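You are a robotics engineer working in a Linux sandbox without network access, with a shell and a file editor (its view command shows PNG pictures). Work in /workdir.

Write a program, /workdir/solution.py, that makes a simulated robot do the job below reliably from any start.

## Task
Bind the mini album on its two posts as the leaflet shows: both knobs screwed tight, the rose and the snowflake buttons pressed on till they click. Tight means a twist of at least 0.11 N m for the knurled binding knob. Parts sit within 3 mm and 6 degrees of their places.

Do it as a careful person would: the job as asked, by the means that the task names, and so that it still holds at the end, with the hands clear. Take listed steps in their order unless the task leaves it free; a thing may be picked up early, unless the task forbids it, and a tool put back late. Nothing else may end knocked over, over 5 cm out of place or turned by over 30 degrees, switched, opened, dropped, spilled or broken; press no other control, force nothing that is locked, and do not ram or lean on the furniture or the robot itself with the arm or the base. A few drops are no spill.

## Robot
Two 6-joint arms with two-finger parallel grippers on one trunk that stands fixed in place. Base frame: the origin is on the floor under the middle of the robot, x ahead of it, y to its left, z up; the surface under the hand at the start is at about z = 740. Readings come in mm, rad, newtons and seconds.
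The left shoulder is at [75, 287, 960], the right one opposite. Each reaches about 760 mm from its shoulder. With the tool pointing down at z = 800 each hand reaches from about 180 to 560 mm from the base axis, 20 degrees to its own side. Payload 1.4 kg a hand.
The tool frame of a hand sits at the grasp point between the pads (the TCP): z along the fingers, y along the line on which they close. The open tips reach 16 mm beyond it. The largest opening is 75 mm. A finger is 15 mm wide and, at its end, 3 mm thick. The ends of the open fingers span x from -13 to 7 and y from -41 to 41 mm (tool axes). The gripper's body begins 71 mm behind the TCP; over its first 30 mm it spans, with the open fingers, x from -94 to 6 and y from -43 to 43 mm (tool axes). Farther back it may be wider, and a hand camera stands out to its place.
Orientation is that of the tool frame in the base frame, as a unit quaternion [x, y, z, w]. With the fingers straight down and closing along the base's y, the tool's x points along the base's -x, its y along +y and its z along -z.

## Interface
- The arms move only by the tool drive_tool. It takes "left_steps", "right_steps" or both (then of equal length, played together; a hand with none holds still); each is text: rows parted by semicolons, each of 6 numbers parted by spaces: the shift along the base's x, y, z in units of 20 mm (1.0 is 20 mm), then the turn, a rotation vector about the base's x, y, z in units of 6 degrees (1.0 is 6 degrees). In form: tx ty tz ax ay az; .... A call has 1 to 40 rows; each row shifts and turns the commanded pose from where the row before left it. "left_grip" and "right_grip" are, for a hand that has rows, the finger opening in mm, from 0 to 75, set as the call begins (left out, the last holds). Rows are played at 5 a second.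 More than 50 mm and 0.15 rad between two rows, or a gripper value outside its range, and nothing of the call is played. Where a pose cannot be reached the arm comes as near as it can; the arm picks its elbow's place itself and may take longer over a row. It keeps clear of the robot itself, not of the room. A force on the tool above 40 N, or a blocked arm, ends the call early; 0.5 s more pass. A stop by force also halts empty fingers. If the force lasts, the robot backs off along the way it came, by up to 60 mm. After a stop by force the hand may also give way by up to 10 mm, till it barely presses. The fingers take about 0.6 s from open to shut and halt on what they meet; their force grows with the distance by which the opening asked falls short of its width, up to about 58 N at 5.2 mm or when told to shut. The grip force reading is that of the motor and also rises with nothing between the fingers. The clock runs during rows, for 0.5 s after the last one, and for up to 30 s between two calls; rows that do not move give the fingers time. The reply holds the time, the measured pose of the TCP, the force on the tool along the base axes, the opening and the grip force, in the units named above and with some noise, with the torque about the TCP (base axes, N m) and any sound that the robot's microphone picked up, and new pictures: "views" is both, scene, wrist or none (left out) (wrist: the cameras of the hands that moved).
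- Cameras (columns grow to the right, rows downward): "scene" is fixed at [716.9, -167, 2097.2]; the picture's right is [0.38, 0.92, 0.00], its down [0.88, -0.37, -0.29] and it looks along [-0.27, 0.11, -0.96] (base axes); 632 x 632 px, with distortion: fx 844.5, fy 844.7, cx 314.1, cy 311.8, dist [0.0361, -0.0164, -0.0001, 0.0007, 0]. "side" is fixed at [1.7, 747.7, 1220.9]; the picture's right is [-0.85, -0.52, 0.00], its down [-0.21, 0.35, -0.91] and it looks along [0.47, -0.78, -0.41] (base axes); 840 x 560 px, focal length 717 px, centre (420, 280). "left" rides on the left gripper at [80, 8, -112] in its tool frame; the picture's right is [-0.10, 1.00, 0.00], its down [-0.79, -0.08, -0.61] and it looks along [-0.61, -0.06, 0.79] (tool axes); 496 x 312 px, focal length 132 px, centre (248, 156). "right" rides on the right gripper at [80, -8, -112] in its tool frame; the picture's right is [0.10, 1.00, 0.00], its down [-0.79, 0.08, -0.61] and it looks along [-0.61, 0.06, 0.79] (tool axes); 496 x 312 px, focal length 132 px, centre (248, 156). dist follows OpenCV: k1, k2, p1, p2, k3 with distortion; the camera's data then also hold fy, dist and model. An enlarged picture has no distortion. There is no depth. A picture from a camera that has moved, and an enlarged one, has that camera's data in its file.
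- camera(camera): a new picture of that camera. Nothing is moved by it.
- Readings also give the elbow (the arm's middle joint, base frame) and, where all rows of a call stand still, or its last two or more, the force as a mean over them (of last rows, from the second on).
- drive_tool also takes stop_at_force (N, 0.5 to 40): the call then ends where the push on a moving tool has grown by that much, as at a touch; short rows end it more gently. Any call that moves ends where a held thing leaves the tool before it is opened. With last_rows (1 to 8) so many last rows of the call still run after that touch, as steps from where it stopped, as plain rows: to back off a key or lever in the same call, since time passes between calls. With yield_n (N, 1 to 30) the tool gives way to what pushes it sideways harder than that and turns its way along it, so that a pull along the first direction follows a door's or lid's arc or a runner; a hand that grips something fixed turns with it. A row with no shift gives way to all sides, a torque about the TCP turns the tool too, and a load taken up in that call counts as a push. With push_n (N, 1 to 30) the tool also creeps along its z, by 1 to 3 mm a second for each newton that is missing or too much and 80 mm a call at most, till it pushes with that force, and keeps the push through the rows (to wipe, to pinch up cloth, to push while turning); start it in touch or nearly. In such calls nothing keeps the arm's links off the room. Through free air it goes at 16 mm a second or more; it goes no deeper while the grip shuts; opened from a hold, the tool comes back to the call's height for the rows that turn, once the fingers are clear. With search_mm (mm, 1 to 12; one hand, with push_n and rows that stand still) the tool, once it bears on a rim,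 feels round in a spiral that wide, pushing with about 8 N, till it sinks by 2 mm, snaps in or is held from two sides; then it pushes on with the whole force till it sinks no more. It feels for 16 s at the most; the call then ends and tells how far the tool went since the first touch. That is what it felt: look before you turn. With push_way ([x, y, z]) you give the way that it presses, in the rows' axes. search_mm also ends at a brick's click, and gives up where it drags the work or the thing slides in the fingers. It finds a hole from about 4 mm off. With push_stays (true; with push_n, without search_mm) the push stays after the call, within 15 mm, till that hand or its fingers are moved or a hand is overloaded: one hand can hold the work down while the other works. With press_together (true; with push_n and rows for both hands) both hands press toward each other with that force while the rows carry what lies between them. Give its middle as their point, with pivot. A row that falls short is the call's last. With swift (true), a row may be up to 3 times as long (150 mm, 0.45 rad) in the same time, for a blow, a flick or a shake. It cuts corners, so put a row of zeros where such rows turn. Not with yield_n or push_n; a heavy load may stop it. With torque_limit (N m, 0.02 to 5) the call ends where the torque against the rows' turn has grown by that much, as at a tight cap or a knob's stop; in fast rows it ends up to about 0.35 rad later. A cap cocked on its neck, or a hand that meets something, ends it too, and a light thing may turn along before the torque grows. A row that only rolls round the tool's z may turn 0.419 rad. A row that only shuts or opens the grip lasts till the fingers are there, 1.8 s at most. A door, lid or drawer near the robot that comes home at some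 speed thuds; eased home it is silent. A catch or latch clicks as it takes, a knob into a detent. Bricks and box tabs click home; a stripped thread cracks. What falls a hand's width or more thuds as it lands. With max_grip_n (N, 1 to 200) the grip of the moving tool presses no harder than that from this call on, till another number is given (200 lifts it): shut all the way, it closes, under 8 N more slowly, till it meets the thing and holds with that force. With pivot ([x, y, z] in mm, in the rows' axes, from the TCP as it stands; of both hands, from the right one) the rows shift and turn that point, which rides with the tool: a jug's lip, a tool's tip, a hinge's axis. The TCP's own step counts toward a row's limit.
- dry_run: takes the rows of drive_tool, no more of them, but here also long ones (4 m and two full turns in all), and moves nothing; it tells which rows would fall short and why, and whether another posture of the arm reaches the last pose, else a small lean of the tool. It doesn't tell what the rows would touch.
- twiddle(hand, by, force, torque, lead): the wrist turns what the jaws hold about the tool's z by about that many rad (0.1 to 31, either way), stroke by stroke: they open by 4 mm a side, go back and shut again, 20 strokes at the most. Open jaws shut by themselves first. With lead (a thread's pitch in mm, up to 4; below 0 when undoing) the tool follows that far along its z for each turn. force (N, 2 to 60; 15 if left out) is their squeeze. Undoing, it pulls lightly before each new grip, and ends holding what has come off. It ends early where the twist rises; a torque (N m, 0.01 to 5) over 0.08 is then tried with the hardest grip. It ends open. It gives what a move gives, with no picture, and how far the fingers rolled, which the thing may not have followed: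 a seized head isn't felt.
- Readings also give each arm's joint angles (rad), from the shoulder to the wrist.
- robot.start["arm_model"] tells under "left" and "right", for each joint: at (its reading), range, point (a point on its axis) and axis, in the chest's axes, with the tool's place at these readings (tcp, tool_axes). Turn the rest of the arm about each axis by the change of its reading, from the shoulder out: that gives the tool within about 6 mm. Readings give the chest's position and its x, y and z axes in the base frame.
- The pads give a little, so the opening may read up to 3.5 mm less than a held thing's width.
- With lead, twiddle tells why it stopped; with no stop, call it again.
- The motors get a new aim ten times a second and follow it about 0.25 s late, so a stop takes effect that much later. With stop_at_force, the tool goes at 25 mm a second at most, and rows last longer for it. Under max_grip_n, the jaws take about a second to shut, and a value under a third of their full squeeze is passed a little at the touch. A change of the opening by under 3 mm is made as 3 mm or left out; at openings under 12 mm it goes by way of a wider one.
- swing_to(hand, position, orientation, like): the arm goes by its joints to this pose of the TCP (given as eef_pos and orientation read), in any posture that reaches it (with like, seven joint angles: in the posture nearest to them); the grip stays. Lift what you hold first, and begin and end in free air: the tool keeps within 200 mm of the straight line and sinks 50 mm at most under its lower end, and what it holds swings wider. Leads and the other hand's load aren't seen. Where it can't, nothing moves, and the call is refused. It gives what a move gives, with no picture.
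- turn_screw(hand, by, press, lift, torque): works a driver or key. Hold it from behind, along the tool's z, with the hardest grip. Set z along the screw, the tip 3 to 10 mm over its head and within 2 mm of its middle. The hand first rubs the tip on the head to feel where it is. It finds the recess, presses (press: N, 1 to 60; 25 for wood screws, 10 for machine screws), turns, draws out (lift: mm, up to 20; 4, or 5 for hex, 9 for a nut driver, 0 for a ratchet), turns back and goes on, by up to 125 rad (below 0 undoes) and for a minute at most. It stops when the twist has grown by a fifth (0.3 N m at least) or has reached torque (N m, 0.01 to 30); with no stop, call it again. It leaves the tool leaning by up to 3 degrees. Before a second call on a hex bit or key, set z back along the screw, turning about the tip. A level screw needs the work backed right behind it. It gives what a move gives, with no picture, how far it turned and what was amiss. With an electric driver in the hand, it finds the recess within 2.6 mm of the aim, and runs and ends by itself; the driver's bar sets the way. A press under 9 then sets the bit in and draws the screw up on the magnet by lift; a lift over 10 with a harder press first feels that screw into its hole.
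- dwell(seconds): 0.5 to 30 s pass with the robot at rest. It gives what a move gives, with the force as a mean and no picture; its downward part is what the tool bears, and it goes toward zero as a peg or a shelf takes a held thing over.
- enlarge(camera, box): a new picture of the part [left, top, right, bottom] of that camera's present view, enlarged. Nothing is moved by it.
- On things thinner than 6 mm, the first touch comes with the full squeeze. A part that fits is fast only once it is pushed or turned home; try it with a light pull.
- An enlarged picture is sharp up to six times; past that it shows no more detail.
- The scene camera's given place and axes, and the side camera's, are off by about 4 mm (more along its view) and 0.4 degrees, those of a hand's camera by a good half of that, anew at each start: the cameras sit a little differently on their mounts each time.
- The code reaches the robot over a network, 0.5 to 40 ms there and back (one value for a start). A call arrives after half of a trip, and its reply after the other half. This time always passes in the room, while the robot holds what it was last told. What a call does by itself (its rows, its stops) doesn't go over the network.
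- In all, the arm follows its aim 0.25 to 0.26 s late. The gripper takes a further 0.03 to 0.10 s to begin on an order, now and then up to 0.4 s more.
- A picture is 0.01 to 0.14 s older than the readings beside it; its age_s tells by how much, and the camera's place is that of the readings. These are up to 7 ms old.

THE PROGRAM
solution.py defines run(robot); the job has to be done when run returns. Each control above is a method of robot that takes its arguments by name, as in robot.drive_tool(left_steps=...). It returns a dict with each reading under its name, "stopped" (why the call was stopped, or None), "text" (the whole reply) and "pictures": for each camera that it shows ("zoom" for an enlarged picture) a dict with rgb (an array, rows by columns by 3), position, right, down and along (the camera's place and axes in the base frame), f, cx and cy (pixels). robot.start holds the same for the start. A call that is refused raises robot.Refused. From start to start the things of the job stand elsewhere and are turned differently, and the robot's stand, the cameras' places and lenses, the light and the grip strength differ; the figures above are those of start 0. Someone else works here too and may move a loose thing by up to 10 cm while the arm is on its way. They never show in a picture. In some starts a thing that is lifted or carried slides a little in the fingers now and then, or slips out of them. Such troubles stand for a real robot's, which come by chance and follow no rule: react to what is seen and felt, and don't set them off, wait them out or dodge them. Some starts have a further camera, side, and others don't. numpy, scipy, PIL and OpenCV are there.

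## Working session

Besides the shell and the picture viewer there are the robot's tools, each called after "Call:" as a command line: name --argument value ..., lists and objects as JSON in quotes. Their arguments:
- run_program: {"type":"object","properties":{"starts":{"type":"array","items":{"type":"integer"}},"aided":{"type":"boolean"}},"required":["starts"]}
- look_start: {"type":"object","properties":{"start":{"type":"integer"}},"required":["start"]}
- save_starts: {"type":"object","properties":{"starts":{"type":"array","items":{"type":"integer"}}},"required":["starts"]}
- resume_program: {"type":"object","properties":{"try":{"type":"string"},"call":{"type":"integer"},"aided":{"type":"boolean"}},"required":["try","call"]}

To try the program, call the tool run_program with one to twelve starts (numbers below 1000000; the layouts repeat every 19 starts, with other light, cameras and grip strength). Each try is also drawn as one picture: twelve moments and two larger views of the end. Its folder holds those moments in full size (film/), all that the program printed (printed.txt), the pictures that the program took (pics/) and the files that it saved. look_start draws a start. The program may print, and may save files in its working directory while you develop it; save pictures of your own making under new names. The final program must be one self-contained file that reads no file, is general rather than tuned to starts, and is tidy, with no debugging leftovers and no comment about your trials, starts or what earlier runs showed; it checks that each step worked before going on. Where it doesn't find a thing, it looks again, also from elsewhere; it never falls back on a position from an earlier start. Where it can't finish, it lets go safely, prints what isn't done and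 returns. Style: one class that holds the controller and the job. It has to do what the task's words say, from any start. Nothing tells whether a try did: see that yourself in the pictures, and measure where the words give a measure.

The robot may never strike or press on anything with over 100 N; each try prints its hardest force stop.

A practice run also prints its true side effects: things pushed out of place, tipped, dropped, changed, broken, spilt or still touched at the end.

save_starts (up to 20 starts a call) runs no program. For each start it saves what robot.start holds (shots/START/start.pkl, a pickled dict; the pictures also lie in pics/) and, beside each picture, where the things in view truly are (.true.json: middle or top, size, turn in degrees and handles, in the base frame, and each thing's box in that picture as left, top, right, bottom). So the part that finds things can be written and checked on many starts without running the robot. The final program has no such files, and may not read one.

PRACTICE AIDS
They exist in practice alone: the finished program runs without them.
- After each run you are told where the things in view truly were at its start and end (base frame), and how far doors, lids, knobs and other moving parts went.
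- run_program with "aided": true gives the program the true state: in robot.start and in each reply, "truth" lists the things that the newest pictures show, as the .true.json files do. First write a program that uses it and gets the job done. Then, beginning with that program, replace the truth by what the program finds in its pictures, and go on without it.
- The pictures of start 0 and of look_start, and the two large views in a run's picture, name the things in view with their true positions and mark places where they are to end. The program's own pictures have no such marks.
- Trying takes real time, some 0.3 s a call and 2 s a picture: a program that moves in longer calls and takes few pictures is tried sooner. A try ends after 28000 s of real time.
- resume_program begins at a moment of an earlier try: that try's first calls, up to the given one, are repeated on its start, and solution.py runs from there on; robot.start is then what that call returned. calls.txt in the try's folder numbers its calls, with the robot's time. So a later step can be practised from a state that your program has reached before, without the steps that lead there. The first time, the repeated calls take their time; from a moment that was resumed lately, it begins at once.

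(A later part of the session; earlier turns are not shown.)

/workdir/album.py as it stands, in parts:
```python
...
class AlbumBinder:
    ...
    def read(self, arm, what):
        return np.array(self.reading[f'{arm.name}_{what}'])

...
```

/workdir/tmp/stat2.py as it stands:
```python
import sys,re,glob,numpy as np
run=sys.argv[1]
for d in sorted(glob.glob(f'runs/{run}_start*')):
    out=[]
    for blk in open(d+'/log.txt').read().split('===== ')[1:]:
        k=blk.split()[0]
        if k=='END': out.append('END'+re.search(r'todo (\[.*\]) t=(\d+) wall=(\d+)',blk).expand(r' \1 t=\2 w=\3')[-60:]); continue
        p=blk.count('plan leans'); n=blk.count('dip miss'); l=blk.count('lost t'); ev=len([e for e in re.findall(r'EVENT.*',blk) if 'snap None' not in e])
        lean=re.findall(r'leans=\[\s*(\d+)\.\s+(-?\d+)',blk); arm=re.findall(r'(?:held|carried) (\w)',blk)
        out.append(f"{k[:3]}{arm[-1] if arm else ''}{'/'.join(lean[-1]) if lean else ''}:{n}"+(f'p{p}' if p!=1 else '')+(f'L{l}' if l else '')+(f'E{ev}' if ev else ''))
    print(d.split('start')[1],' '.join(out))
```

Call:
run_program --starts '[76,77,78,83,88,89,90,112,123,126,137,86]'

```text
start 76: the program ran to its end; ended at 1579 s after 817 calls; force stops 0; side effects: none; picture: runs/037_start76/film.png
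truly, at the start (base frame, mm): purple album page middle [407.0, 263.0, 755.0], turned -84.0 degrees; spacer strip middle [403.0, -206.0, 754.0], turned -110.0 degrees; teal album page middle [500.0, 128.0, 755.0], turned -89.0 degrees; spacer strip middle [446.0, -223.0, 754.0], turned -113.0 degrees; white album page middle [328.0, 116.0, 755.0], turned -85.0 degrees; spacer strip middle [489.0, -240.0, 754.0], turned -111.0 degrees; red album page middle [493.0, 270.0, 755.0], turned -87.0 degrees; spacer strip middle [532.0, -256.0, 754.0], turned -109.0 degrees; green album page middle [322.0, 256.0, 755.0], turned -83.0 degrees; spacer strip middle [574.0, -273.0, 754.0], turned -112.0 degrees; album front cover middle [417.0, 122.0, 756.0], turned -88.0 degrees; knurled binding knob middle [327.0, -149.0, 747.0], turned -83.0 degrees; knurled binding knob middle [343.0, -311.0, 747.0], turned -51.0 degrees; paper rose middle [405.0, -123.0, 747.0], turned -93.0 degrees; snowflake button middle [616.0, -42.0, 744.0], turned -57.0 degrees; snowflake button middle [399.0, -69.0, 744.0], turned -17.0 degrees
truly, at the end (base frame, mm): purple album page middle [486.0, -56.0, 758.0], turned -90.0 degrees; spacer strip middle [506.0, -56.0, 784.0], turned -90.0 degrees; teal album page middle [486.0, -56.0, 764.0], turned -90.0 degrees; spacer strip middle [506.0, -55.0, 778.0], turned -90.0 degrees; white album page middle [486.0, -56.0, 771.0], turned -90.0 degrees; spacer strip middle [507.0, -56.0, 772.0], turned -90.0 degrees; red album page middle [486.0, -56.0, 777.0], turned -90.0 degrees; spacer strip middle [506.0, -55.0, 766.0], turned -90.0 degrees; green album page middle [486.0, -56.0, 783.0], turned -90.0 degrees; spacer strip middle [506.0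, -56.0, 759.0], turned -90.0 degrees; album front cover middle [489.0, -56.0, 790.0], turned -90.0 degrees; knurled binding knob middle [506.0, -92.0, 796.0], turned -128.0 degrees; knurled binding knob middle [506.0, -20.0, 796.0], turned -58.0 degrees; paper rose middle [482.0, -56.0, 796.0], turned -90.0 degrees; snowflake button middle [476.0, -93.0, 793.0], turned -70.0 degrees; snowflake button middle [476.0, -19.0, 793.0], turned -18.0 degrees

start 77: the program ran to its end; ended at 1473 s after 733 calls; force stops 0; side effects: none; picture: runs/037_start77/film.png
truly, at the start (base frame, mm): purple album page middle [504.0, 192.0, 755.0], turned -94.0 degrees; spacer strip middle [465.0, -275.0, 754.0], turned -89.0 degrees; teal album page middle [619.0, 47.0, 755.0], turned -93.0 degrees; spacer strip middle [511.0, -275.0, 754.0], turned -92.0 degrees; white album page middle [447.0, 47.0, 755.0], turned -89.0 degrees; spacer strip middle [557.0, -275.0, 754.0], turned -90.0 degrees; red album page middle [590.0, 183.0, 755.0], turned -97.0 degrees; spacer strip middle [603.0, -275.0, 754.0], turned -88.0 degrees; green album page middle [419.0, 201.0, 755.0], turned -93.0 degrees; spacer strip middle [649.0, -275.0, 754.0], turned -91.0 degrees; album front cover middle [536.0, 47.0, 756.0], turned -92.0 degrees; knurled binding knob middle [645.0, -123.0, 747.0], turned 35.0 degrees; knurled binding knob middle [374.0, -291.0, 747.0], turned -24.0 degrees; paper rose middle [354.0, 64.0, 747.0], turned 139.0 degrees; snowflake button middle [455.0, -363.0, 744.0], turned 87.0 degrees; snowflake button middle [417.0, -240.0, 744.0], turned -58.0 degrees
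truly, at the end (base frame, mm): purple album page middle [536.0, -105.0, 758.0], turned -90.0 degrees; spacer strip middle [557.0, -106.0, 784.0], turned -90.0 degrees; teal album page middle [537.0, -105.0, 764.0], turned -90.0 degrees; spacer strip middle [557.0, -106.0, 778.0], turned -90.0 degrees; white album page middle [536.0, -105.0, 771.0], turned -90.0 degrees; spacer strip middle [556.0, -106.0, 772.0], turned -90.0 degrees; red album page middle [536.0, -106.0, 777.0], turned -90.0 degrees; spacer strip middle [556.0, -105.0, 766.0], turned -90.0 degrees; green album page middle [536.0, -105.0, 783.0], turned -90.0 degrees; spacer strip middle [557.0, -105.0, 759.0], turned -90.0 degrees; album front cover middle [540.0, -106.0, 790.0], turned -90.0 degrees; knurled binding knob middle [557.0, -142.0, 796.0], turned -29.0 degrees; knurled binding knob middle [557.0, -70.0, 796.0], turned -41.0 degrees; paper rose middle [533.0, -106.0, 796.0], turned 109.0 degrees; snowflake button middle [527.0, -143.0, 793.0], turned 115.0 degrees; snowflake button middle [526.0, -69.0, 793.0], turned -42.0 degrees

start 78: the program ran to its end; ended at 1417 s after 667 calls; force stops 0; side effects: none; picture: runs/037_start78/film.png
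truly, at the start (base frame, mm): purple album page middle [491.0, 361.0, 755.0], turned -87.0 degrees; spacer strip middle [375.0, -120.0, 754.0], turned -85.0 degrees; teal album page middle [480.0, 225.0, 755.0], turned -86.0 degrees; spacer strip middle [421.0, -117.0, 754.0], turned -88.0 degrees; white album page middle [310.0, 203.0, 755.0], turned -82.0 degrees; spacer strip middle [467.0, -114.0, 754.0], turned -86.0 degrees; red album page middle [577.0, 363.0, 755.0], turned -90.0 degrees; spacer strip middle [513.0, -111.0, 754.0], turned -84.0 degrees; green album page middle [405.0, 359.0, 755.0], turned -86.0 degrees; spacer strip middle [559.0, -108.0, 754.0], turned -87.0 degrees; album front cover middle [398.0, 214.0, 756.0], turned -85.0 degrees; knurled binding knob middle [337.0, 78.0, 747.0], turned 76.0 degrees; knurled binding knob middle [371.0, -261.0, 747.0], turned 156.0 degrees; paper rose middle [316.0, -210.0, 747.0], turned 98.0 degrees; snowflake button middle [452.0, -245.0, 744.0], turned 10.0 degrees; snowflake button middle [631.0, -195.0, 744.0], turned -98.0 degrees
truly, at the end (base frame, mm): purple album page middle [486.0, 45.0, 758.0], turned -90.0 degrees; spacer strip middle [507.0, 45.0, 784.0], turned -89.0 degrees; teal album page middle [487.0, 45.0, 764.0], turned -90.0 degrees; spacer strip middle [507.0, 45.0, 778.0], turned -90.0 degrees; white album page middle [487.0, 45.0, 771.0], turned -90.0 degrees; spacer strip middle [508.0, 45.0, 772.0], turned -90.0 degrees; red album page middle [487.0, 45.0, 777.0], turned -90.0 degrees; spacer strip middle [508.0, 45.0, 766.0], turned -90.0 degrees; green album page middle [487.0, 44.0, 783.0], turned -90.0 degrees; spacer strip middle [507.0, 45.0, 759.0], turned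 -90.0 degrees; album front cover middle [490.0, 44.0, 790.0], turned -89.0 degrees; knurled binding knob middle [507.0, 80.0, 796.0], turned 53.0 degrees; knurled binding knob middle [507.0, 8.0, 796.0], turned 142.0 degrees; paper rose middle [483.0, 44.0, 796.0], turned 133.0 degrees; snowflake button middle [477.0, 81.0, 793.0], turned 31.0 degrees; snowflake button middle [478.0, 7.0, 793.0], turned -85.0 degrees

start 83: the program ran to its end; ended at 1429 s after 681 calls; force stops 0; side effects: alb cover is still touched; alb rose is still touched; picture: runs/037_start83/film.png
truly, at the start (base frame, mm): purple album page middle [515.0, 284.0, 755.0], turned -90.0 degrees; spacer strip middle [468.0, -201.0, 754.0], turned -84.0 degrees; teal album page middle [621.0, 144.0, 755.0], turned -97.0 degrees; spacer strip middle [514.0, -196.0, 754.0], turned -87.0 degrees; white album page middle [450.0, 156.0, 755.0], turned -93.0 degrees; spacer strip middle [559.0, -192.0, 754.0], turned -85.0 degrees; red album page middle [601.0, 281.0, 755.0], turned -93.0 degrees; spacer strip middle [605.0, -188.0, 754.0], turned -83.0 degrees; green album page middle [429.0, 288.0, 755.0], turned -89.0 degrees; spacer strip middle [651.0, -183.0, 754.0], turned -86.0 degrees; album front cover middle [539.0, 150.0, 756.0], turned -96.0 degrees; knurled binding knob middle [458.0, -75.0, 747.0], turned -177.0 degrees; knurled binding knob middle [342.0, -112.0, 747.0], turned -44.0 degrees; paper rose middle [348.0, 13.0, 747.0], turned -111.0 degrees; snowflake button middle [400.0, 50.0, 744.0], turned 124.0 degrees; snowflake button middle [394.0, -240.0, 744.0], turned 173.0 degrees
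truly, at the end (base frame, mm): purple album page middle [536.0, -5.0, 758.0], turned -90.0 degrees; spacer strip middle [557.0, -5.0, 785.0], turned -90.0 degrees; teal album page middle [536.0, -5.0, 765.0], turned -90.0 degrees; spacer strip middle [557.0, -5.0, 778.0], turned -90.0 degrees; white album page middle [536.0, -5.0, 771.0], turned -90.0 degrees; spacer strip middle [556.0, -5.0, 772.0], turned -90.0 degrees; red album page middle [536.0, -5.0, 777.0], turned -90.0 degrees; spacer strip middle [556.0, -5.0, 766.0], turned -90.0 degrees; green album page middle [536.0, -5.0, 784.0], turned -90.0 degrees; spacer strip middle [557.0, -5.0, 759.0], turned -90.0 degrees; album front cover middle [540.0, -5.0, 790.0], turned -90.0 degrees; knurled binding knob middle [557.0, 30.0, 796.0], turned 163.0 degrees; knurled binding knob middle [557.0, -42.0, 796.0], turned -96.0 degrees; paper rose middle [533.0, -5.0, 796.0], turned -127.0 degrees; snowflake button middle [400.0, 50.0, 744.0], turned 124.0 degrees; snowflake button middle [394.0, -240.0, 744.0], turned 173.0 degrees

start 88: the program ran to its end; ended at 1057 s after 544 calls; force stops 0; side effects: alb cover is still touched; alb knob1 is still touched; picture: runs/037_start88/film.png
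truly, at the start (base frame, mm): purple album page middle [382.0, 297.0, 755.0], turned -88.0 degrees; spacer strip middle [358.0, -182.0, 754.0], turned -95.0 degrees; teal album page middle [470.0, 167.0, 755.0], turned -87.0 degrees; spacer strip middle [404.0, -186.0, 754.0], turned -98.0 degrees; white album page middle [299.0, 148.0, 755.0], turned -83.0 degrees; spacer strip middle [450.0, -191.0, 754.0], turned -96.0 degrees; red album page middle [468.0, 298.0, 755.0], turned -91.0 degrees; spacer strip middle [495.0, -195.0, 754.0], turned -94.0 degrees; green album page middle [296.0, 297.0, 755.0], turned -87.0 degrees; spacer strip middle [541.0, -200.0, 754.0], turned -97.0 degrees; album front cover middle [388.0, 158.0, 756.0], turned -86.0 degrees; knurled binding knob middle [303.0, -312.0, 747.0], turned 104.0 degrees; knurled binding knob middle [532.0, -309.0, 747.0], turned 146.0 degrees; paper rose middle [260.0, -158.0, 747.0], turned 143.0 degrees; snowflake button middle [232.0, -255.0, 744.0], turned 172.0 degrees; snowflake button middle [370.0, -96.0, 744.0], turned 69.0 degrees
truly, at the end (base frame, mm): purple album page middle [437.0, -4.0, 758.0], turned -90.0 degrees; spacer strip middle [457.0, -4.0, 785.0], turned -90.0 degrees; teal album page middle [437.0, -4.0, 765.0], turned -90.0 degrees; spacer strip middle [457.0, -5.0, 779.0], turned -90.0 degrees; white album page middle [437.0, -4.0, 771.0], turned -90.0 degrees; spacer strip middle [457.0, -5.0, 772.0], turned -90.0 degrees; red album page middle [437.0, -5.0, 777.0], turned -90.0 degrees; spacer strip middle [457.0, -4.0, 766.0], turned -90.0 degrees; green album page middle [437.0, -4.0, 784.0], turned -90.0 degrees; spacer strip middle [457.0, -5.0, 759.0],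 turned -90.0 degrees; album front cover middle [441.0, -4.0, 791.0], turned -90.0 degrees; knurled binding knob middle [303.0, -312.0, 747.0], turned 104.0 degrees; knurled binding knob middle [457.0, 31.0, 796.0], turned 156.0 degrees; paper rose middle [260.0, -158.0, 747.0], turned 143.0 degrees; snowflake button middle [232.0, -255.0, 744.0], turned 172.0 degrees; snowflake button middle [370.0, -96.0, 744.0], turned 69.0 degrees

start 89: the program ran to its end; ended at 2031 s after 1154 calls; force stops 0; side effects: none; picture: runs/037_start89/film.png
truly, at the start (base frame, mm): purple album page middle [454.0, 347.0, 755.0], turned -85.0 degrees; spacer strip middle [415.0, -125.0, 754.0], turned -89.0 degrees; teal album page middle [564.0, 221.0, 755.0], turned -88.0 degrees; spacer strip middle [461.0, -125.0, 754.0], turned -92.0 degrees; white album page middle [393.0, 206.0, 755.0], turned -84.0 degrees; spacer strip middle [507.0, -125.0, 754.0], turned -90.0 degrees; red album page middle [540.0, 353.0, 755.0], turned -88.0 degrees; spacer strip middle [553.0, -125.0, 754.0], turned -88.0 degrees; green album page middle [368.0, 342.0, 755.0], turned -84.0 degrees; spacer strip middle [599.0, -125.0, 754.0], turned -91.0 degrees; album front cover middle [482.0, 214.0, 756.0], turned -87.0 degrees; knurled binding knob middle [379.0, 4.0, 747.0], turned -52.0 degrees; knurled binding knob middle [458.0, -241.0, 747.0], turned -46.0 degrees; paper rose middle [578.0, 1.0, 747.0], turned 176.0 degrees; snowflake button middle [311.0, -195.0, 744.0], turned 122.0 degrees; snowflake button middle [352.0, -133.0, 744.0], turned -171.0 degrees
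truly, at the end (base frame, mm): purple album page middle [486.0, 44.0, 758.0], turned -91.0 degrees; spacer strip middle [507.0, 45.0, 785.0], turned -91.0 degrees; teal album page middle [487.0, 45.0, 764.0], turned -90.0 degrees; spacer strip middle [507.0, 45.0, 778.0], turned -90.0 degrees; white album page middle [486.0, 44.0, 771.0], turned -90.0 degrees; spacer strip middle [507.0, 44.0, 772.0], turned -90.0 degrees; red album page middle [486.0, 45.0, 777.0], turned -90.0 degrees; spacer strip middle [507.0, 45.0, 766.0], turned -90.0 degrees; green album page middle [486.0, 45.0, 784.0], turned -91.0 degrees; spacer strip middle [507.0, 44.0, 759.0], turned -91.0 degrees; album front cover middle [490.0, 44.0, 790.0], turned -90.0 degrees; knurled binding knob middle [507.0, 81.0, 797.0], turned 25.0 degrees; knurled binding knob middle [458.0, -241.0, 747.0], turned -46.0 degrees; paper rose middle [578.0, 1.0, 747.0], turned 176.0 degrees; snowflake button middle [311.0, -195.0, 744.0], turned 122.0 degrees; snowflake button middle [352.0, -133.0, 744.0], turned -171.0 degrees

start 90: the program ran to its end; ended at 1565 s after 789 calls; force stops 0; side effects: none; picture: runs/037_start90/film.png
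truly, at the start (base frame, mm): purple album page middle [561.0, 190.0, 755.0], turned -83.0 degrees; spacer strip middle [365.0, -275.0, 754.0], turned -89.0 degrees; teal album page middle [519.0, 47.0, 755.0], turned -93.0 degrees; spacer strip middle [411.0, -275.0, 754.0], turned -92.0 degrees; white album page middle [347.0, 47.0, 755.0], turned -89.0 degrees; spacer strip middle [457.0, -275.0, 754.0], turned -90.0 degrees; red album page middle [646.0, 198.0, 755.0], turned -86.0 degrees; spacer strip middle [503.0, -275.0, 754.0], turned -88.0 degrees; green album page middle [475.0, 182.0, 755.0], turned -82.0 degrees; spacer strip middle [549.0, -275.0, 754.0], turned -91.0 degrees; album front cover middle [436.0, 47.0, 756.0], turned -92.0 degrees; knurled binding knob middle [563.0, -137.0, 747.0], turned -156.0 degrees; knurled binding knob middle [516.0, -157.0, 747.0], turned 22.0 degrees; paper rose middle [329.0, -390.0, 747.0], turned 115.0 degrees; snowflake button middle [539.0, -369.0, 744.0], turned 114.0 degrees; snowflake button middle [336.0, -192.0, 744.0], turned 76.0 degrees
truly, at the end (base frame, mm): purple album page middle [436.0, -106.0, 758.0], turned -90.0 degrees; spacer strip middle [456.0, -105.0, 784.0], turned -90.0 degrees; teal album page middle [436.0, -106.0, 764.0], turned -90.0 degrees; spacer strip middle [456.0, -105.0, 778.0], turned -90.0 degrees; white album page middle [436.0, -105.0, 771.0], turned -90.0 degrees; spacer strip middle [457.0, -105.0, 772.0], turned -90.0 degrees; red album page middle [436.0, -105.0, 777.0], turned -90.0 degrees; spacer strip middle [457.0, -106.0, 766.0], turned -90.0 degrees; green album page middle [436.0, -105.0, 783.0], turned -90.0 degrees; spacer strip middle [456.0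, -105.0, 759.0], turned -90.0 degrees; album front cover middle [440.0, -106.0, 790.0], turned -90.0 degrees; knurled binding knob middle [456.0, -142.0, 796.0], turned 163.0 degrees; knurled binding knob middle [456.0, -70.0, 796.0], turned -1.0 degrees; paper rose middle [433.0, -106.0, 796.0], turned 161.0 degrees; snowflake button middle [427.0, -69.0, 793.0], turned 154.0 degrees; snowflake button middle [427.0, -143.0, 793.0], turned 76.0 degrees

start 112: the program ran to its end; ended at 1333 s after 645 calls; force stops 0; side effects: none; picture: runs/037_start112/film.png
truly, at the start (base frame, mm): purple album page middle [538.0, 361.0, 755.0], turned -87.0 degrees; spacer strip middle [381.0, -117.0, 754.0], turned -91.0 degrees; teal album page middle [559.0, 210.0, 755.0], turned -89.0 degrees; spacer strip middle [427.0, -118.0, 754.0], turned -94.0 degrees; white album page middle [387.0, 199.0, 755.0], turned -85.0 degrees; spacer strip middle [473.0, -120.0, 754.0], turned -92.0 degrees; red album page middle [624.0, 363.0, 755.0], turned -90.0 degrees; spacer strip middle [519.0, -121.0, 754.0], turned -90.0 degrees; green album page middle [452.0, 360.0, 755.0], turned -86.0 degrees; spacer strip middle [565.0, -122.0, 754.0], turned -93.0 degrees; album front cover middle [476.0, 205.0, 756.0], turned -88.0 degrees; knurled binding knob middle [473.0, -252.0, 747.0], turned -40.0 degrees; knurled binding knob middle [295.0, -154.0, 747.0], turned 35.0 degrees; paper rose middle [317.0, 98.0, 747.0], turned 139.0 degrees; snowflake button middle [576.0, -5.0, 744.0], turned 66.0 degrees; snowflake button middle [389.0, 82.0, 744.0], turned -61.0 degrees
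truly, at the end (base frame, mm): purple album page middle [486.0, 45.0, 758.0], turned -89.0 degrees; spacer strip middle [507.0, 45.0, 784.0], turned -90.0 degrees; teal album page middle [486.0, 44.0, 764.0], turned -89.0 degrees; spacer strip middle [507.0, 45.0, 778.0], turned -90.0 degrees; white album page middle [486.0, 45.0, 771.0], turned -90.0 degrees; spacer strip middle [507.0, 45.0, 772.0], turned -90.0 degrees; red album page middle [487.0, 45.0, 777.0], turned -90.0 degrees; spacer strip middle [507.0, 45.0, 766.0], turned -90.0 degrees; green album page middle [486.0, 45.0, 783.0], turned -90.0 degrees; spacer strip middle [507.0, 45.0, 759.0], turned -89.0 degrees; album front cover middle [490.0, 44.0, 790.0], turned -89.0 degrees; knurled binding knob middle [507.0, 9.0, 796.0], turned -52.0 degrees; knurled binding knob middle [507.0, 81.0, 796.0], turned 42.0 degrees; paper rose middle [483.0, 44.0, 796.0], turned 147.0 degrees; snowflake button middle [478.0, 7.0, 793.0], turned 59.0 degrees; snowflake button middle [476.0, 81.0, 793.0], turned -54.0 degrees

start 123: the program ran to its end; ended at 1566 s after 794 calls; force stops 1, the hardest at 40 N; side effects: none; picture: runs/037_start123/film.png
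truly, at the start (base frame, mm): purple album page middle [392.0, 336.0, 755.0], turned -86.0 degrees; spacer strip middle [354.0, -105.0, 754.0], turned -92.0 degrees; teal album page middle [520.0, 198.0, 755.0], turned -94.0 degrees; spacer strip middle [400.0, -108.0, 754.0], turned -95.0 degrees; white album page middle [348.0, 201.0, 755.0], turned -90.0 degrees; spacer strip middle [446.0, -110.0, 754.0], turned -93.0 degrees; red album page middle [478.0, 339.0, 755.0], turned -89.0 degrees; spacer strip middle [492.0, -113.0, 754.0], turned -91.0 degrees; green album page middle [306.0, 334.0, 755.0], turned -85.0 degrees; spacer strip middle [538.0, -116.0, 754.0], turned -94.0 degrees; album front cover middle [438.0, 200.0, 756.0], turned -93.0 degrees; knurled binding knob middle [257.0, -202.0, 747.0], turned 94.0 degrees; knurled binding knob middle [232.0, -110.0, 747.0], turned -58.0 degrees; paper rose middle [281.0, -28.0, 747.0], turned -133.0 degrees; snowflake button middle [532.0, -232.0, 744.0], turned 169.0 degrees; snowflake button middle [335.0, -236.0, 744.0], turned 60.0 degrees
truly, at the end (base frame, mm): purple album page middle [436.0, 44.0, 758.0], turned -90.0 degrees; spacer strip middle [456.0, 44.0, 784.0], turned -90.0 degrees; teal album page middle [436.0, 44.0, 764.0], turned -90.0 degrees; spacer strip middle [457.0, 45.0, 778.0], turned -90.0 degrees; white album page middle [436.0, 45.0, 771.0], turned -90.0 degrees; spacer strip middle [456.0, 45.0, 772.0], turned -90.0 degrees; red album page middle [436.0, 45.0, 777.0], turned -90.0 degrees; spacer strip middle [456.0, 44.0, 766.0], turned -90.0 degrees; green album page middle [436.0, 45.0, 783.0], turned -90.0 degrees; spacer strip middle [456.0, 45.0, 759.0],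 turned -90.0 degrees; album front cover middle [439.0, 45.0, 790.0], turned -89.0 degrees; knurled binding knob middle [456.0, 81.0, 796.0], turned 99.0 degrees; knurled binding knob middle [456.0, 9.0, 796.0], turned -54.0 degrees; paper rose middle [432.0, 45.0, 796.0], turned -142.0 degrees; snowflake button middle [426.0, 82.0, 793.0], turned -164.0 degrees; snowflake button middle [427.0, 8.0, 793.0], turned 86.0 degrees

start 126: the program ran to its end; ended at 1402 s after 678 calls; force stops 0; side effects: alb rose is still touched; picture: runs/037_start126/film.png
truly, at the start (base frame, mm): purple album page middle [382.0, 297.0, 755.0], turned -88.0 degrees; spacer strip middle [358.0, -182.0, 754.0], turned -95.0 degrees; teal album page middle [470.0, 167.0, 755.0], turned -87.0 degrees; spacer strip middle [404.0, -186.0, 754.0], turned -98.0 degrees; white album page middle [299.0, 148.0, 755.0], turned -83.0 degrees; spacer strip middle [450.0, -191.0, 754.0], turned -96.0 degrees; red album page middle [468.0, 298.0, 755.0], turned -91.0 degrees; spacer strip middle [495.0, -195.0, 754.0], turned -94.0 degrees; green album page middle [296.0, 297.0, 755.0], turned -87.0 degrees; spacer strip middle [541.0, -200.0, 754.0], turned -97.0 degrees; album front cover middle [388.0, 158.0, 756.0], turned -86.0 degrees; knurled binding knob middle [303.0, -312.0, 747.0], turned 104.0 degrees; knurled binding knob middle [532.0, -309.0, 747.0], turned 146.0 degrees; paper rose middle [260.0, -158.0, 747.0], turned 143.0 degrees; snowflake button middle [232.0, -255.0, 744.0], turned 172.0 degrees; snowflake button middle [370.0, -96.0, 744.0], turned 69.0 degrees
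truly, at the end (base frame, mm): purple album page middle [437.0, -6.0, 758.0], turned -89.0 degrees; spacer strip middle [457.0, -5.0, 784.0], turned -89.0 degrees; teal album page middle [437.0, -6.0, 764.0], turned -89.0 degrees; spacer strip middle [457.0, -5.0, 778.0], turned -90.0 degrees; white album page middle [437.0, -5.0, 771.0], turned -89.0 degrees; spacer strip middle [457.0, -5.0, 772.0], turned -90.0 degrees; red album page middle [437.0, -5.0, 777.0], turned -90.0 degrees; spacer strip middle [457.0, -6.0, 766.0], turned -90.0 degrees; green album page middle [437.0, -5.0, 783.0], turned -89.0 degrees; spacer strip middle [457.0, -5.0, 759.0], turned -89.0 degrees; album front cover middle [439.0, -5.0, 790.0], turned -89.0 degrees; knurled binding knob middle [457.0, -41.0, 796.0], turned 67.0 degrees; knurled binding knob middle [457.0, 31.0, 796.0], turned 157.0 degrees; paper rose middle [260.0, -159.0, 747.0], turned 143.0 degrees; snowflake button middle [232.0, -255.0, 744.0], turned 172.0 degrees; snowflake button middle [370.0, -96.0, 744.0], turned 69.0 degrees

start 137: the program ran to its end; ended at 1230 s after 591 calls; force stops 0; side effects: none; picture: runs/037_start137/film.png
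truly, at the start (base frame, mm): purple album page middle [463.0, 313.0, 755.0], turned -86.0 degrees; spacer strip middle [371.0, -160.0, 754.0], turned -88.0 degrees; teal album page middle [519.0, 147.0, 755.0], turned -93.0 degrees; spacer strip middle [417.0, -159.0, 754.0], turned -91.0 degrees; white album page middle [347.0, 147.0, 755.0], turned -89.0 degrees; spacer strip middle [463.0, -158.0, 754.0], turned -89.0 degrees; red album page middle [549.0, 317.0, 755.0], turned -89.0 degrees; spacer strip middle [509.0, -158.0, 754.0], turned -87.0 degrees; green album page middle [377.0, 310.0, 755.0], turned -85.0 degrees; spacer strip middle [555.0, -157.0, 754.0], turned -90.0 degrees; album front cover middle [436.0, 147.0, 756.0], turned -92.0 degrees; knurled binding knob middle [539.0, 54.0, 747.0], turned 52.0 degrees; knurled binding knob middle [343.0, 8.0, 747.0], turned -14.0 degrees; paper rose middle [270.0, 58.0, 747.0], turned 148.0 degrees; snowflake button middle [421.0, -243.0, 744.0], turned -31.0 degrees; snowflake button middle [485.0, -283.0, 744.0], turned 119.0 degrees
truly, at the end (base frame, mm): purple album page middle [437.0, -5.0, 758.0], turned -90.0 degrees; spacer strip middle [457.0, -5.0, 784.0], turned -90.0 degrees; teal album page middle [437.0, -5.0, 764.0], turned -90.0 degrees; spacer strip middle [458.0, -5.0, 778.0], turned -90.0 degrees; white album page middle [436.0, -5.0, 771.0], turned -90.0 degrees; spacer strip middle [457.0, -5.0, 772.0], turned -90.0 degrees; red album page middle [437.0, -5.0, 777.0], turned -90.0 degrees; spacer strip middle [457.0, -5.0, 766.0], turned -90.0 degrees; green album page middle [436.0, -5.0, 783.0], turned -90.0 degrees; spacer strip middle [457.0, -5.0, 759.0], turned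 -90.0 degrees; album front cover middle [440.0, -6.0, 790.0], turned -90.0 degrees; knurled binding knob middle [457.0, -42.0, 796.0], turned -5.0 degrees; knurled binding knob middle [457.0, 30.0, 796.0], turned -44.0 degrees; paper rose middle [433.0, -6.0, 796.0], turned 125.0 degrees; snowflake button middle [427.0, 31.0, 793.0], turned -12.0 degrees; snowflake button middle [427.0, -43.0, 793.0], turned 153.0 degrees

start 86: the program ran to its end; ended at 449 s after 259 calls; force stops 0; side effects: none; picture: runs/037_start86/film.png
truly, at the start (base frame, mm): purple album page middle [500.0, 212.0, 755.0], turned -95.0 degrees; spacer strip middle [293.0, -296.0, 754.0], turned -81.0 degrees; teal album page middle [516.0, 48.0, 755.0], turned -93.0 degrees; spacer strip middle [339.0, -290.0, 754.0], turned -84.0 degrees; white album page middle [344.0, 46.0, 755.0], turned -89.0 degrees; spacer strip middle [385.0, -283.0, 754.0], turned -82.0 degrees; red album page middle [585.0, 201.0, 755.0], turned -98.0 degrees; spacer strip middle [430.0, -277.0, 754.0], turned -80.0 degrees; green album page middle [415.0, 223.0, 755.0], turned -94.0 degrees; spacer strip middle [476.0, -270.0, 754.0], turned -83.0 degrees; album front cover middle [434.0, 47.0, 756.0], turned -92.0 degrees; knurled binding knob middle [401.0, -413.0, 747.0], turned -155.0 degrees; knurled binding knob middle [554.0, -295.0, 747.0], turned 103.0 degrees; paper rose middle [274.0, -86.0, 747.0], turned -66.0 degrees; snowflake button middle [536.0, -237.0, 744.0], turned -83.0 degrees; snowflake button middle [331.0, -117.0, 744.0], turned -87.0 degrees
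truly, at the end (base frame, mm): purple album page middle [437.0, -105.0, 758.0], turned -90.0 degrees; spacer strip middle [293.0, -296.0, 754.0], turned -81.0 degrees; teal album page middle [437.0, -105.0, 765.0], turned -90.0 degrees; spacer strip middle [339.0, -290.0, 754.0], turned -84.0 degrees; white album page middle [344.0, 46.0, 755.0], turned -89.0 degrees; spacer strip middle [385.0, -283.0, 754.0], turned -82.0 degrees; red album page middle [585.0, 202.0, 755.0], turned -98.0 degrees; spacer strip middle [458.0, -104.0, 790.0], turned -90.0 degrees; green album page middle [414.0, 223.0, 755.0], turned -94.0 degrees; spacer strip middle [458.0, -105.0, 759.0], turned -90.0 degrees; album front cover middle [434.0, 47.0, 756.0], turned -92.0 degrees; knurled binding knob middle [401.0, -413.0, 747.0], turned -155.0 degrees; knurled binding knob middle [554.0, -295.0, 747.0], turned 103.0 degrees; paper rose middle [274.0, -86.0, 747.0], turned -66.0 degrees; snowflake button middle [536.0, -237.0, 744.0], turned -83.0 degrees; snowflake button middle [331.0, -117.0, 744.0], turned -87.0 degrees
Stopped: the spacer sheet hangs on the posts. Not yet fitted: spacer, white, spacer, red, spacer, green, spacer, cover, knob, knob, rose, button, button.
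```

```bash
cd /workdir; python tmp/stat2.py 037; for s in 83 88 126 89 86; do echo "--- $s"; grep -E "=====|EVENT|Error|Stuck" runs/037_start$s/log.txt | tail -12; done
```

```text
112 purl:1 spar:3 teal:1 spar:1 whil:2 spar:3 redl:1 spar:1 grel:2 spar:1 covl:1 knol20/0:1 knor30/0:3 rosl20/0:1 butl20/0:1 butr30/0:1 END [] t=1333 w=3837
123 purl:1 spar:1 teal:1 spar:1 whil:1 spar:1 redl:1 spar:5 grel:2 spar:3 covl:1 knol20/0:1 knol20/-15:1 rosr20/0:1 butr25/0:2 butr15/0:14p3E1 END [] t=1566 w=4089
126 purl:1 spar:9 teal:1 spar:1 whil:5 spar:1 redl:1 spar:4 grel:1 spar:1 covl:1 knor20/0:1p2L1 knor20/30:3 ros20/0:0
137 purl:1 spar:1 teal:1 spar:1 whil:2 spar:1 redl:2 spar:1 grel:1 spar:2 covl:1 knol20/0:2 knol25/0:1 rosr20/0:1 butr20/0:1 butr20/0:1 END [] t=1230 w=3480
76 purl:2 spar:1 teal:1 spar:4 whil:3 spar:1 redl:1 spar:1 grel:13 spar:1 covl:1 knor25/0:2 knor20/0:3 rosr20/0:1 butr20/0:1 butr35/15:2p2 END [] t=1579 w=4178
77 purl:4p2 spar:2 teal:1 spar:2 whir:2 spar:2 redl:2 spar:1 grer:2 spar:2 covr:2 knor30/0:1 knor40/15:1p3 rosr20/0:1 butr25/0:1 butr20/0:1 END [] t=1473 w=3896
78 purl:2 spar:1 teal:1 spar:2 whil:2 spar:4 redl:1 spar:1 grel:1 spar:1 covl:1 knol20/0:1 knor30/0:1 rosl25/0:2 butr30/0:1p2 butr30/0:2 END [] t=1416 w=3938
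83 purl:1 spar:4 teal:1 spar:5 whil:1 spar:4 redl:1 spar:2 grel:1 spar:3 covl:2 knol30/0:1 knor30/0:1 rosr30/0:1
86 purl:3 spar:1 teal:1 spar:1 ENDr', 'knob', 'knob', 'rose', 'button', 'button'] t=449 w=1020
88 purl:2 spar:1 teal:1 spar:2 whil:1 spar:1 redl:1 spar:2 grel:2 spar:1 covl:1 knor25/0:9
89 purl:1 spar:17 teal:2 spar:28p2 whil:1 spar:18p2 redl:1 spar:4 grel:1 spar:4 covl:1 knol20/0:1
90 purl:1 spar:2 teal:1 spar:1 whil:15 spar:1 redl:1 spar:1 grel:1 spar:1 covl:1 knor20/0:1 knor30/0:1p2 rosr20/0:3 butr20/0:1 butr20/0:1 END [] t=1565 w=4125
--- 83
===== spacer t=454 wall=962 cpu=85 calls=244 20:46
===== red t=559 wall=1142 cpu=92 calls=306 20:49
===== spacer t=616 wall=1236 cpu=96 calls=337 20:50
===== green t=683 wall=1365 cpu=100 calls=377 20:52
===== spacer t=749 wall=1484 cpu=103 calls=414 20:54
===== cover t=818 wall=1650 cpu=108 calls=457 20:57
===== knob t=877 wall=1786 cpu=112 calls=492 20:59
===== knob t=1154 wall=3475 cpu=124 calls=580 21:27
===== rose t=1388 wall=4200 cpu=135 calls=655 21:40
EVENT t=1427 snap None
    if time.time()-s.t0>4300 or reply["t"]>2500: raise RuntimeError('dev cap')
RuntimeError: dev cap
--- 88
===== teal t=227 wall=592 cpu=66 calls=111 20:39
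===== spacer t=279 wall=667 cpu=69 calls=141 20:41
===== white t=337 wall=761 cpu=73 calls=177 20:42
===== spacer t=379 wall=827 cpu=76 calls=203 20:43
===== red t=429 wall=931 cpu=79 calls=233 20:45
===== spacer t=478 wall=1025 cpu=82 calls=261 20:47
===== green t=535 wall=1130 cpu=86 calls=297 20:48
===== spacer t=596 wall=1252 cpu=91 calls=334 20:50
===== cover t=640 wall=1348 cpu=93 calls=362 20:52
===== knob t=684 wall=1433 cpu=95 calls=389 20:53
    if time.time()-s.t0>4300 or reply["t"]>2500: raise RuntimeError('dev cap')
RuntimeError: dev cap
--- 126
===== white t=435 wall=964 cpu=90 calls=238 20:46
===== spacer t=541 wall=1131 cpu=97 calls=302 20:49
===== red t=592 wall=1208 cpu=100 calls=332 20:50
===== spacer t=638 wall=1286 cpu=102 calls=360 20:52
===== green t=712 wall=1431 cpu=107 calls=409 20:54
===== spacer t=759 wall=1523 cpu=109 calls=437 20:56
===== cover t=805 wall=1643 cpu=111 calls=465 20:58
===== knob t=853 wall=1748 cpu=114 calls=494 20:59
===== knob t=1106 wall=3498 cpu=130 calls=570 21:29
===== rose t=1373 wall=4261 cpu=142 calls=665 21:41
    if time.time()-s.t0>4300 or reply["t"]>2500: raise RuntimeError('dev cap')
RuntimeError: dev cap
--- 89
===== teal t=483 wall=1011 cpu=84 calls=266 20:47
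===== spacer t=547 wall=1109 cpu=89 calls=304 20:49
===== white t=1052 wall=1869 cpu=117 calls=617 21:01
===== spacer t=1110 wall=1973 cpu=120 calls=651 21:03
===== red t=1510 wall=2691 cpu=140 calls=893 21:15
===== spacer t=1560 wall=2807 cpu=143 calls=922 21:17
===== green t=1677 wall=3029 cpu=149 calls=991 21:21
===== spacer t=1720 wall=3157 cpu=152 calls=1017 21:23
===== cover t=1807 wall=3382 cpu=158 calls=1072 21:27
===== knob t=1857 wall=3493 cpu=161 calls=1102 21:28
    if time.time()-s.t0>4300 or reply["t"]>2500: raise RuntimeError('dev cap')
RuntimeError: dev cap
--- 86
===== purple t=142 wall=537 cpu=82 calls=84 20:38
===== spacer t=226 wall=642 cpu=88 calls=130 20:40
===== teal t=275 wall=718 cpu=91 calls=159 20:41
===== spacer t=324 wall=785 cpu=94 calls=188 20:43
===== END todo ['spacer', 'white', 'spacer', 'red', 'spacer', 'green', 'spacer', 'cover', 'knob', 'knob', 'rose', 'button', 'button'] t=449 wall=1020 cpu=100
```

```bash
cd /workdir; sed -n '/===== spacer t=324/,$p' runs/037_start86/log.txt | cut -c1-200; ls runs/037_start86 | tail -30
```

```text
===== spacer t=324 wall=785 cpu=94 calls=188 20:43
   plan leans=[20  0] cost=0.0 bends=[1.72 1.41] relay=0
[38] spacer right 0.99 88 [-1.56  1.25 -0.62 -0.41 -0.04  1.34]
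[39] spacer right 0.96 83 [ 0.95 -1.63  0.48 -0.33 -0.03 -0.26]
   down miss=[-1.63  0.28 -0.8   0.14  0.12  0.03]
   shut miss=[-1.86 -0.22 -1.83  0.14  0.23  0.06] w=-1.0
[40] held right 0.93 57 [ 0.01  0.01  0.06  0.01  0.   -0.  ]
[41] held right 0.98 63 [ 0.    0.01  0.   -0.05 -0.    0.03]
[42] jig right 0.90 60 [-0.16  0.34 -0.02 -0.01  0.37  0.14]
   aim miss=[ 1.87  0.27 -0.    0.49 -0.81 -0.03] above=6.74 off=[-0.12  0.96 -4.97  7.6   0.84 -3.4 ] moving=[0 0 0 1 1 0]
   aim miss=[ 0.54  0.52 -0.    0.63 -0.59 -0.19] above=7.29 off=[ 1.43 -0.6  -7.36  8.78 -1.55 -0.05] moving=[0 0 0 1 0 0]
   aim miss=[ 1.01  0.48 -0.    0.65 -0.81 -0.2 ] above=8.42 off=[-0.63 -0.63 -0.94 -7.09 -0.03 -1.76] moving=[0 0 0 1 0 0]
   dip miss=[-0.71  0.1  -0.    0.44 -0.28 -0.26] at=[-0.54 -0.46] z=-4.66
   deeper offset=[-1.16  0.26 -9.73] z=-9.73
   deeper offset=[ 1.45  1.86 -9.73] z=-9.73
   tamp offset=[-0.76  0.31 39.83]
   tamp offset=[ 1.83  1.   39.76]
   tamp offset=[ 1.22  1.85 39.97]
   tamp offset=[ 1.34  1.18 39.8 ]
   tamp offset=[ 1.66 -1.11 39.54]
   tamp offset=[ 1.43 -0.44 39.96]
   tamp offset=[-0.14 -0.41 39.91]
   tamp offset=[-0.67 -0.45 39.21]
   tamp offset=[-0.89  0.47 39.31]
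   tamp offset=[ 2.27  1.9  40.07]
   tamp offset=[ 2.67  2.08 39.73]
   tamp offset=[ 2.79  1.65 39.2 ]
   tamp offset=[ 0.07 -0.35 39.67]
   tamp offset=[ 0.49  0.49 39.77]
   tamp offset=[ 2.22  1.34 39.89]
   tamp offset=[ 1.83  1.57 39.48]
   tamp offset=[-0.98  0.   40.12]
   tamp offset=[ 0.88  0.56 40.03]
   tamp offset=[-0.24  0.46 39.98]
   tamp offset=[-0.06  0.51 39.71]
   tamp offset=[ 2.56 -0.19 39.6 ]
   tamp offset=[ 2.32  0.08 39.83]
   tamp offset=[ 2.12  0.4  39.79]
   tamp offset=[ 2.03  0.48 38.78]
===== END todo ['spacer', 'white', 'spacer', 'red', 'spacer', 'green', 'spacer', 'cover', 'knob', 'knob', 'rose', 'button', 'button'] t=449 wall=1020 cpu=100
d024_held.jpg
d025_jig.jpg
d026_held.jpg
d027_jig.jpg
d028_spacer.jpg
d029_spacer.jpg
d030_held.jpg
d031_held.jpg
d032_jig.jpg
d033_teal.jpg
d034_teal.jpg
d035_held.jpg
d036_held.jpg
d037_jig.jpg
d038_spacer.jpg
d039_spacer.jpg
d040_held.jpg
d041_held.jpg
d042_jig.jpg
film
film.png
log.pkl
log.txt
pics
printed.txt
solution.py
state00.pkl
state01.pkl
state02.pkl
state03.pkl
```

View /workdir/runs/037_start86/film.png

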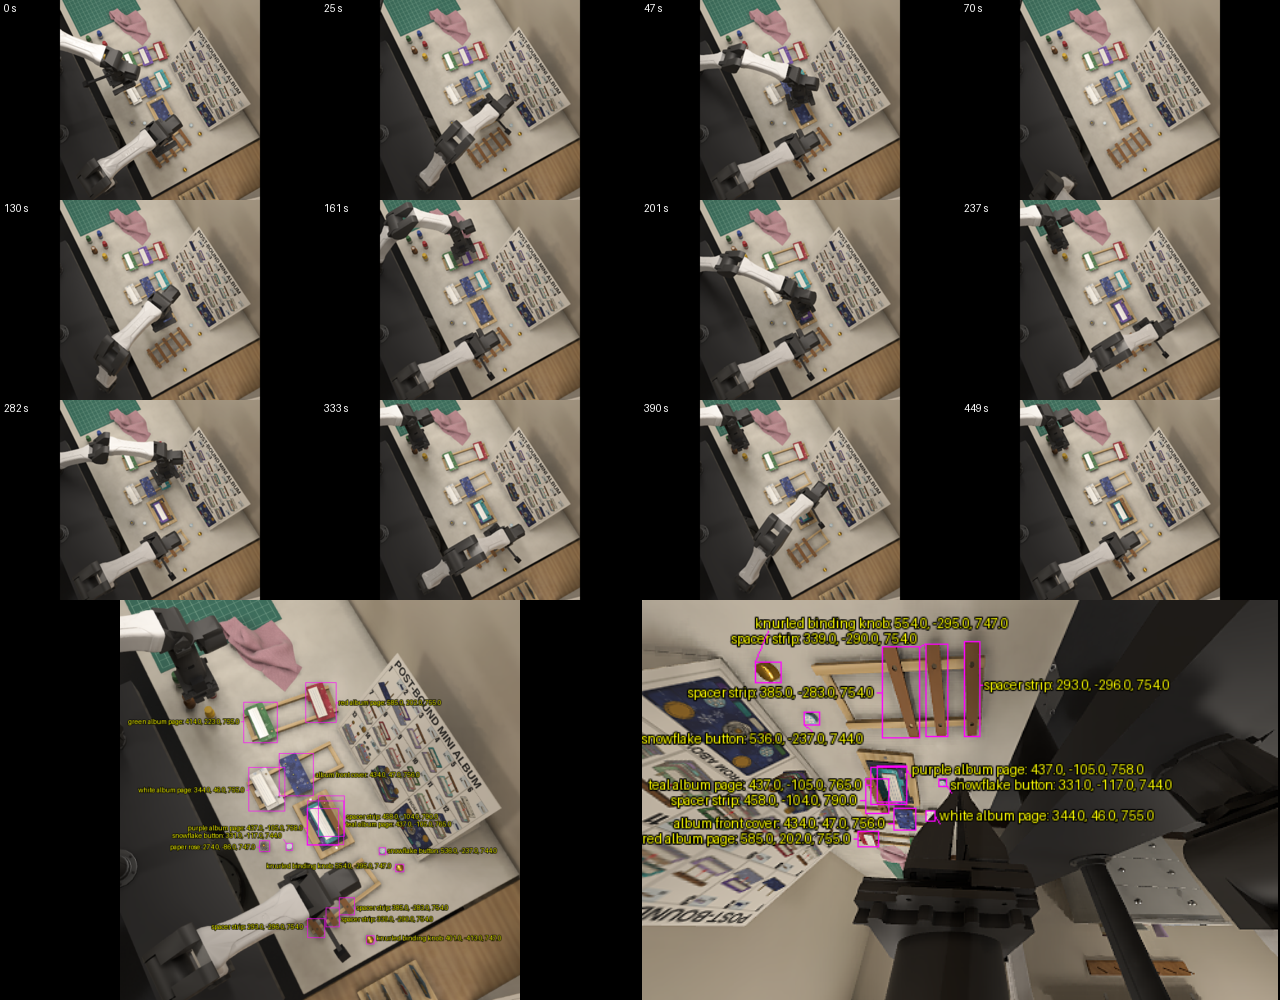

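```bash
cd /workdir; cat > tmp/tamps.py <<'E'
import sys,glob,re,collections
C=collections.Counter()
for run in sys.argv[1:]:
  for f in sorted(glob.glob(f'runs/{run}_start*/log.txt')):
    txt=open(f).read(); out=[]
    for sec in txt.split('===== ')[1:]:
        k=sec.split()[0]
        t=re.findall(r'tamp offset=\[([^\]]*)\]',sec); d=re.findall(r'deeper .* z=(\S+)',sec)
        if t:
            z=[float(x.split()[2]) for x in t]
            out.append('%s(%s)%s'%(k[:3],d[-1][:3] if d else '', '/'.join('%.0f'%v for v in z[:7])))
            C[(k=='spacer',len(z))]+=1
    print(f.split('/')[1],' '.join(out))
print(sorted(C.items()))
E
python tmp/tamps.py 031 037; grep -n "tamp" src/*.py
```

```text
031_start58 pur(-31)32
031_start59 
031_start61 pur(-35)32 spa(-9.)40/36 tea(-31)31 spa(-28)32 whi(-10)33 spa(-23)31 red(-16)32 spa(-16)34 gre(-10)34 spa(-9.)34 cov(-7.)36
031_start62 pur(-34)32 spa(-9.)40/35 tea(-33)32 spa(-9.)35 whi(-23)30 spa(-10)35 red(-10)30 spa(-13)33 gre(-10)31 spa(-9.)34 cov(-6.)36
031_start66 pur(-36)32 spa(-10)34 tea(-29)31 spa(-28)33 whi(-10)33 spa(-21)34 red(-11)33 spa(-15)35 gre(-11)32 spa(-10)34 cov(-8.)36
031_start68 pur(-9.)32 spa(-34)34 tea(-30)30 spa(-10)33 whi(-27)33 spa(-23)33 red(-17)31 spa(-15)33 gre(-11)33 spa(-9.)33 cov(-8.)39/39/37/38/37/38/38
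031_start69 pur(-37)32 spa(-34)34 tea(-31)32 spa(-29)32 whi(-25)33 spa(-22)32 red(-20)34 spa(-13)33 gre(-10)32 spa(-9.)36 cov(-7.)36
031_start70 pur(-36)31 spa(-10)34 tea(-10)32 spa(-9.)40/40/35 whi(-27)33 spa(-18)36/37/36 red(-17)33 spa(-10)35 gre(-12)31 spa(-7.)35 cov(-7.)37/38/37/36
031_start72 pur(-9.)31 spa(-10)40/40/40/39/39/40/40 tea(-29)31 spa(-22)35 whi(-10)33 spa(-18)32 red(-10)34 spa(-9.)33 gre(-10)33 spa(-6.)35 cov(-9.)36
031_start73 pur(-35)33 spa(-9.)34 tea(-29)33 spa(-27)33 whi(-10)33 spa(-21)33 red(-18)32 spa(-10)31 gre(-10)34 spa(-10)34 cov(-8.)36
031_start74 pur(-36)33 spa(-30)32 tea(-9.)32 spa(-9.)40/35 whi(-9.)33 spa(-18)33 red(-10)32 spa(-11)32 gre(-11)32 spa(-7.)40/35 cov(-11)36
031_start75 pur(-35)31 spa(-35)32 tea(-10)30 spa(-28)34 whi(-24)31 spa(-19)39/34 red(-20)30 spa(-14)34 gre(-10)31 spa(-9.)34 cov(-9.)36
037_start112 pur(-9.)32 spa(-29)35 tea(-10)32 spa(-22)34 whi(-24)33 spa(-18)36/34 red(-20)33 spa(-9.)35 gre(-10)32 spa(-7.)35 cov(-8.)36
037_start123 pur(-10)32 spa(-34)33 tea(-32)30 spa(-28)32 whi(-10)32 spa(-9.)32 red(-21)33 spa(-14)31 gre(-12)31 spa(-9.)34 cov(-7.)36
037_start126 pur(-36)33 spa(-10)35 tea(-10)34 spa(-10)33 whi(-9.)33 spa(-10)33 red(-18)33 spa(-16)33 gre(-12)33 spa(-9.)34 cov(-9.)38/38/36
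037_start137 pur(-36)32 spa(-35)32 tea(-31)32 spa(-9.)33 whi(-27)30 spa(-22)33 red(-10)32 spa(-16)31 gre(-12)32 spa(-9.)34 cov(-9.)35
037_start76 pur(-31)31 spa(-33)35 tea(-9.)31 spa(-28)29 whi(-9.)35/34 spa(-9.)35 red(-9.)35/34 spa(-10)39/39/39/39/39/39/39 gre(-12)34 spa(-9.)37/34 cov(-5.)37/37/36
037_start77 pur(-9.)36/34 spa(-29)33 tea(-28)31 spa(-9.)33 whi(-25)33 spa(-19)32 red(-16)32 spa(-12)34 gre(-13)32 spa(-6.)34 cov(-4.)36
037_start78 pur(-38)31 spa(-9.)37/35 tea(-9.)32 spa(-22)35 whi(-10)31 spa(-8.)41/41/36 red(-10)33 spa(-10)34 gre(-11)33 spa(-8.)35 cov(-6.)36
037_start83 pur(-9.)33 spa(-24)33 tea(-10)34 spa(-9.)33 whi(-10)33 spa(-16)32 red(-9.)32 spa(-12)33 gre(-14)31 spa(-8.)34 cov(-4.)37
037_start86 pur(-31)34 spa(-36)33 tea(-10)36/34 spa(-9.)40/40/40/40/40/40/40
037_start88 pur(-35)31 spa(-10)39/39/39/34 tea(-10)31 spa(-10)34 whi(-10)29 spa(-9.)39/39/35 red(-18)30 spa(-10)34 gre(-12)31 spa(-9.)34 cov(-7.)36
037_start89 pur(-36)31 spa(-9.)37/38/38/34 tea(-31)32 spa(-25)32 whi(-24)28 spa(-17)33 red(-20)30 spa(-9.)34 gre(-13)31 spa(-7.)35 cov(-8.)36
037_start90 pur(-9.)36/35/35/35/34 spa(-34)33 tea(-32)34 spa(-9.)35 whi(-10)34 spa(-10)40/39/34 red(-21)32 spa(-10)34 gre(-12)32 spa(-9.)40/40/35 cov(-4.)37
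[((False, 1), 120), ((False, 2), 4), ((False, 3), 2), ((False, 4), 1), ((False, 5), 1), ((False, 24), 1), ((True, 1), 88), ((True, 2), 8), ((True, 3), 6), ((True, 4), 2), ((True, 17), 2), ((True, 24), 1)]
src/e_sheets.py:312:                self.trace('tamp', arm, dict(offset=(self.tool(arm) @ tip - middle)[:3, 3]))
src/e_sheets.py:315:                    self.trace('tamped', arm, dict(z=height() - self.stack - thickness))
```

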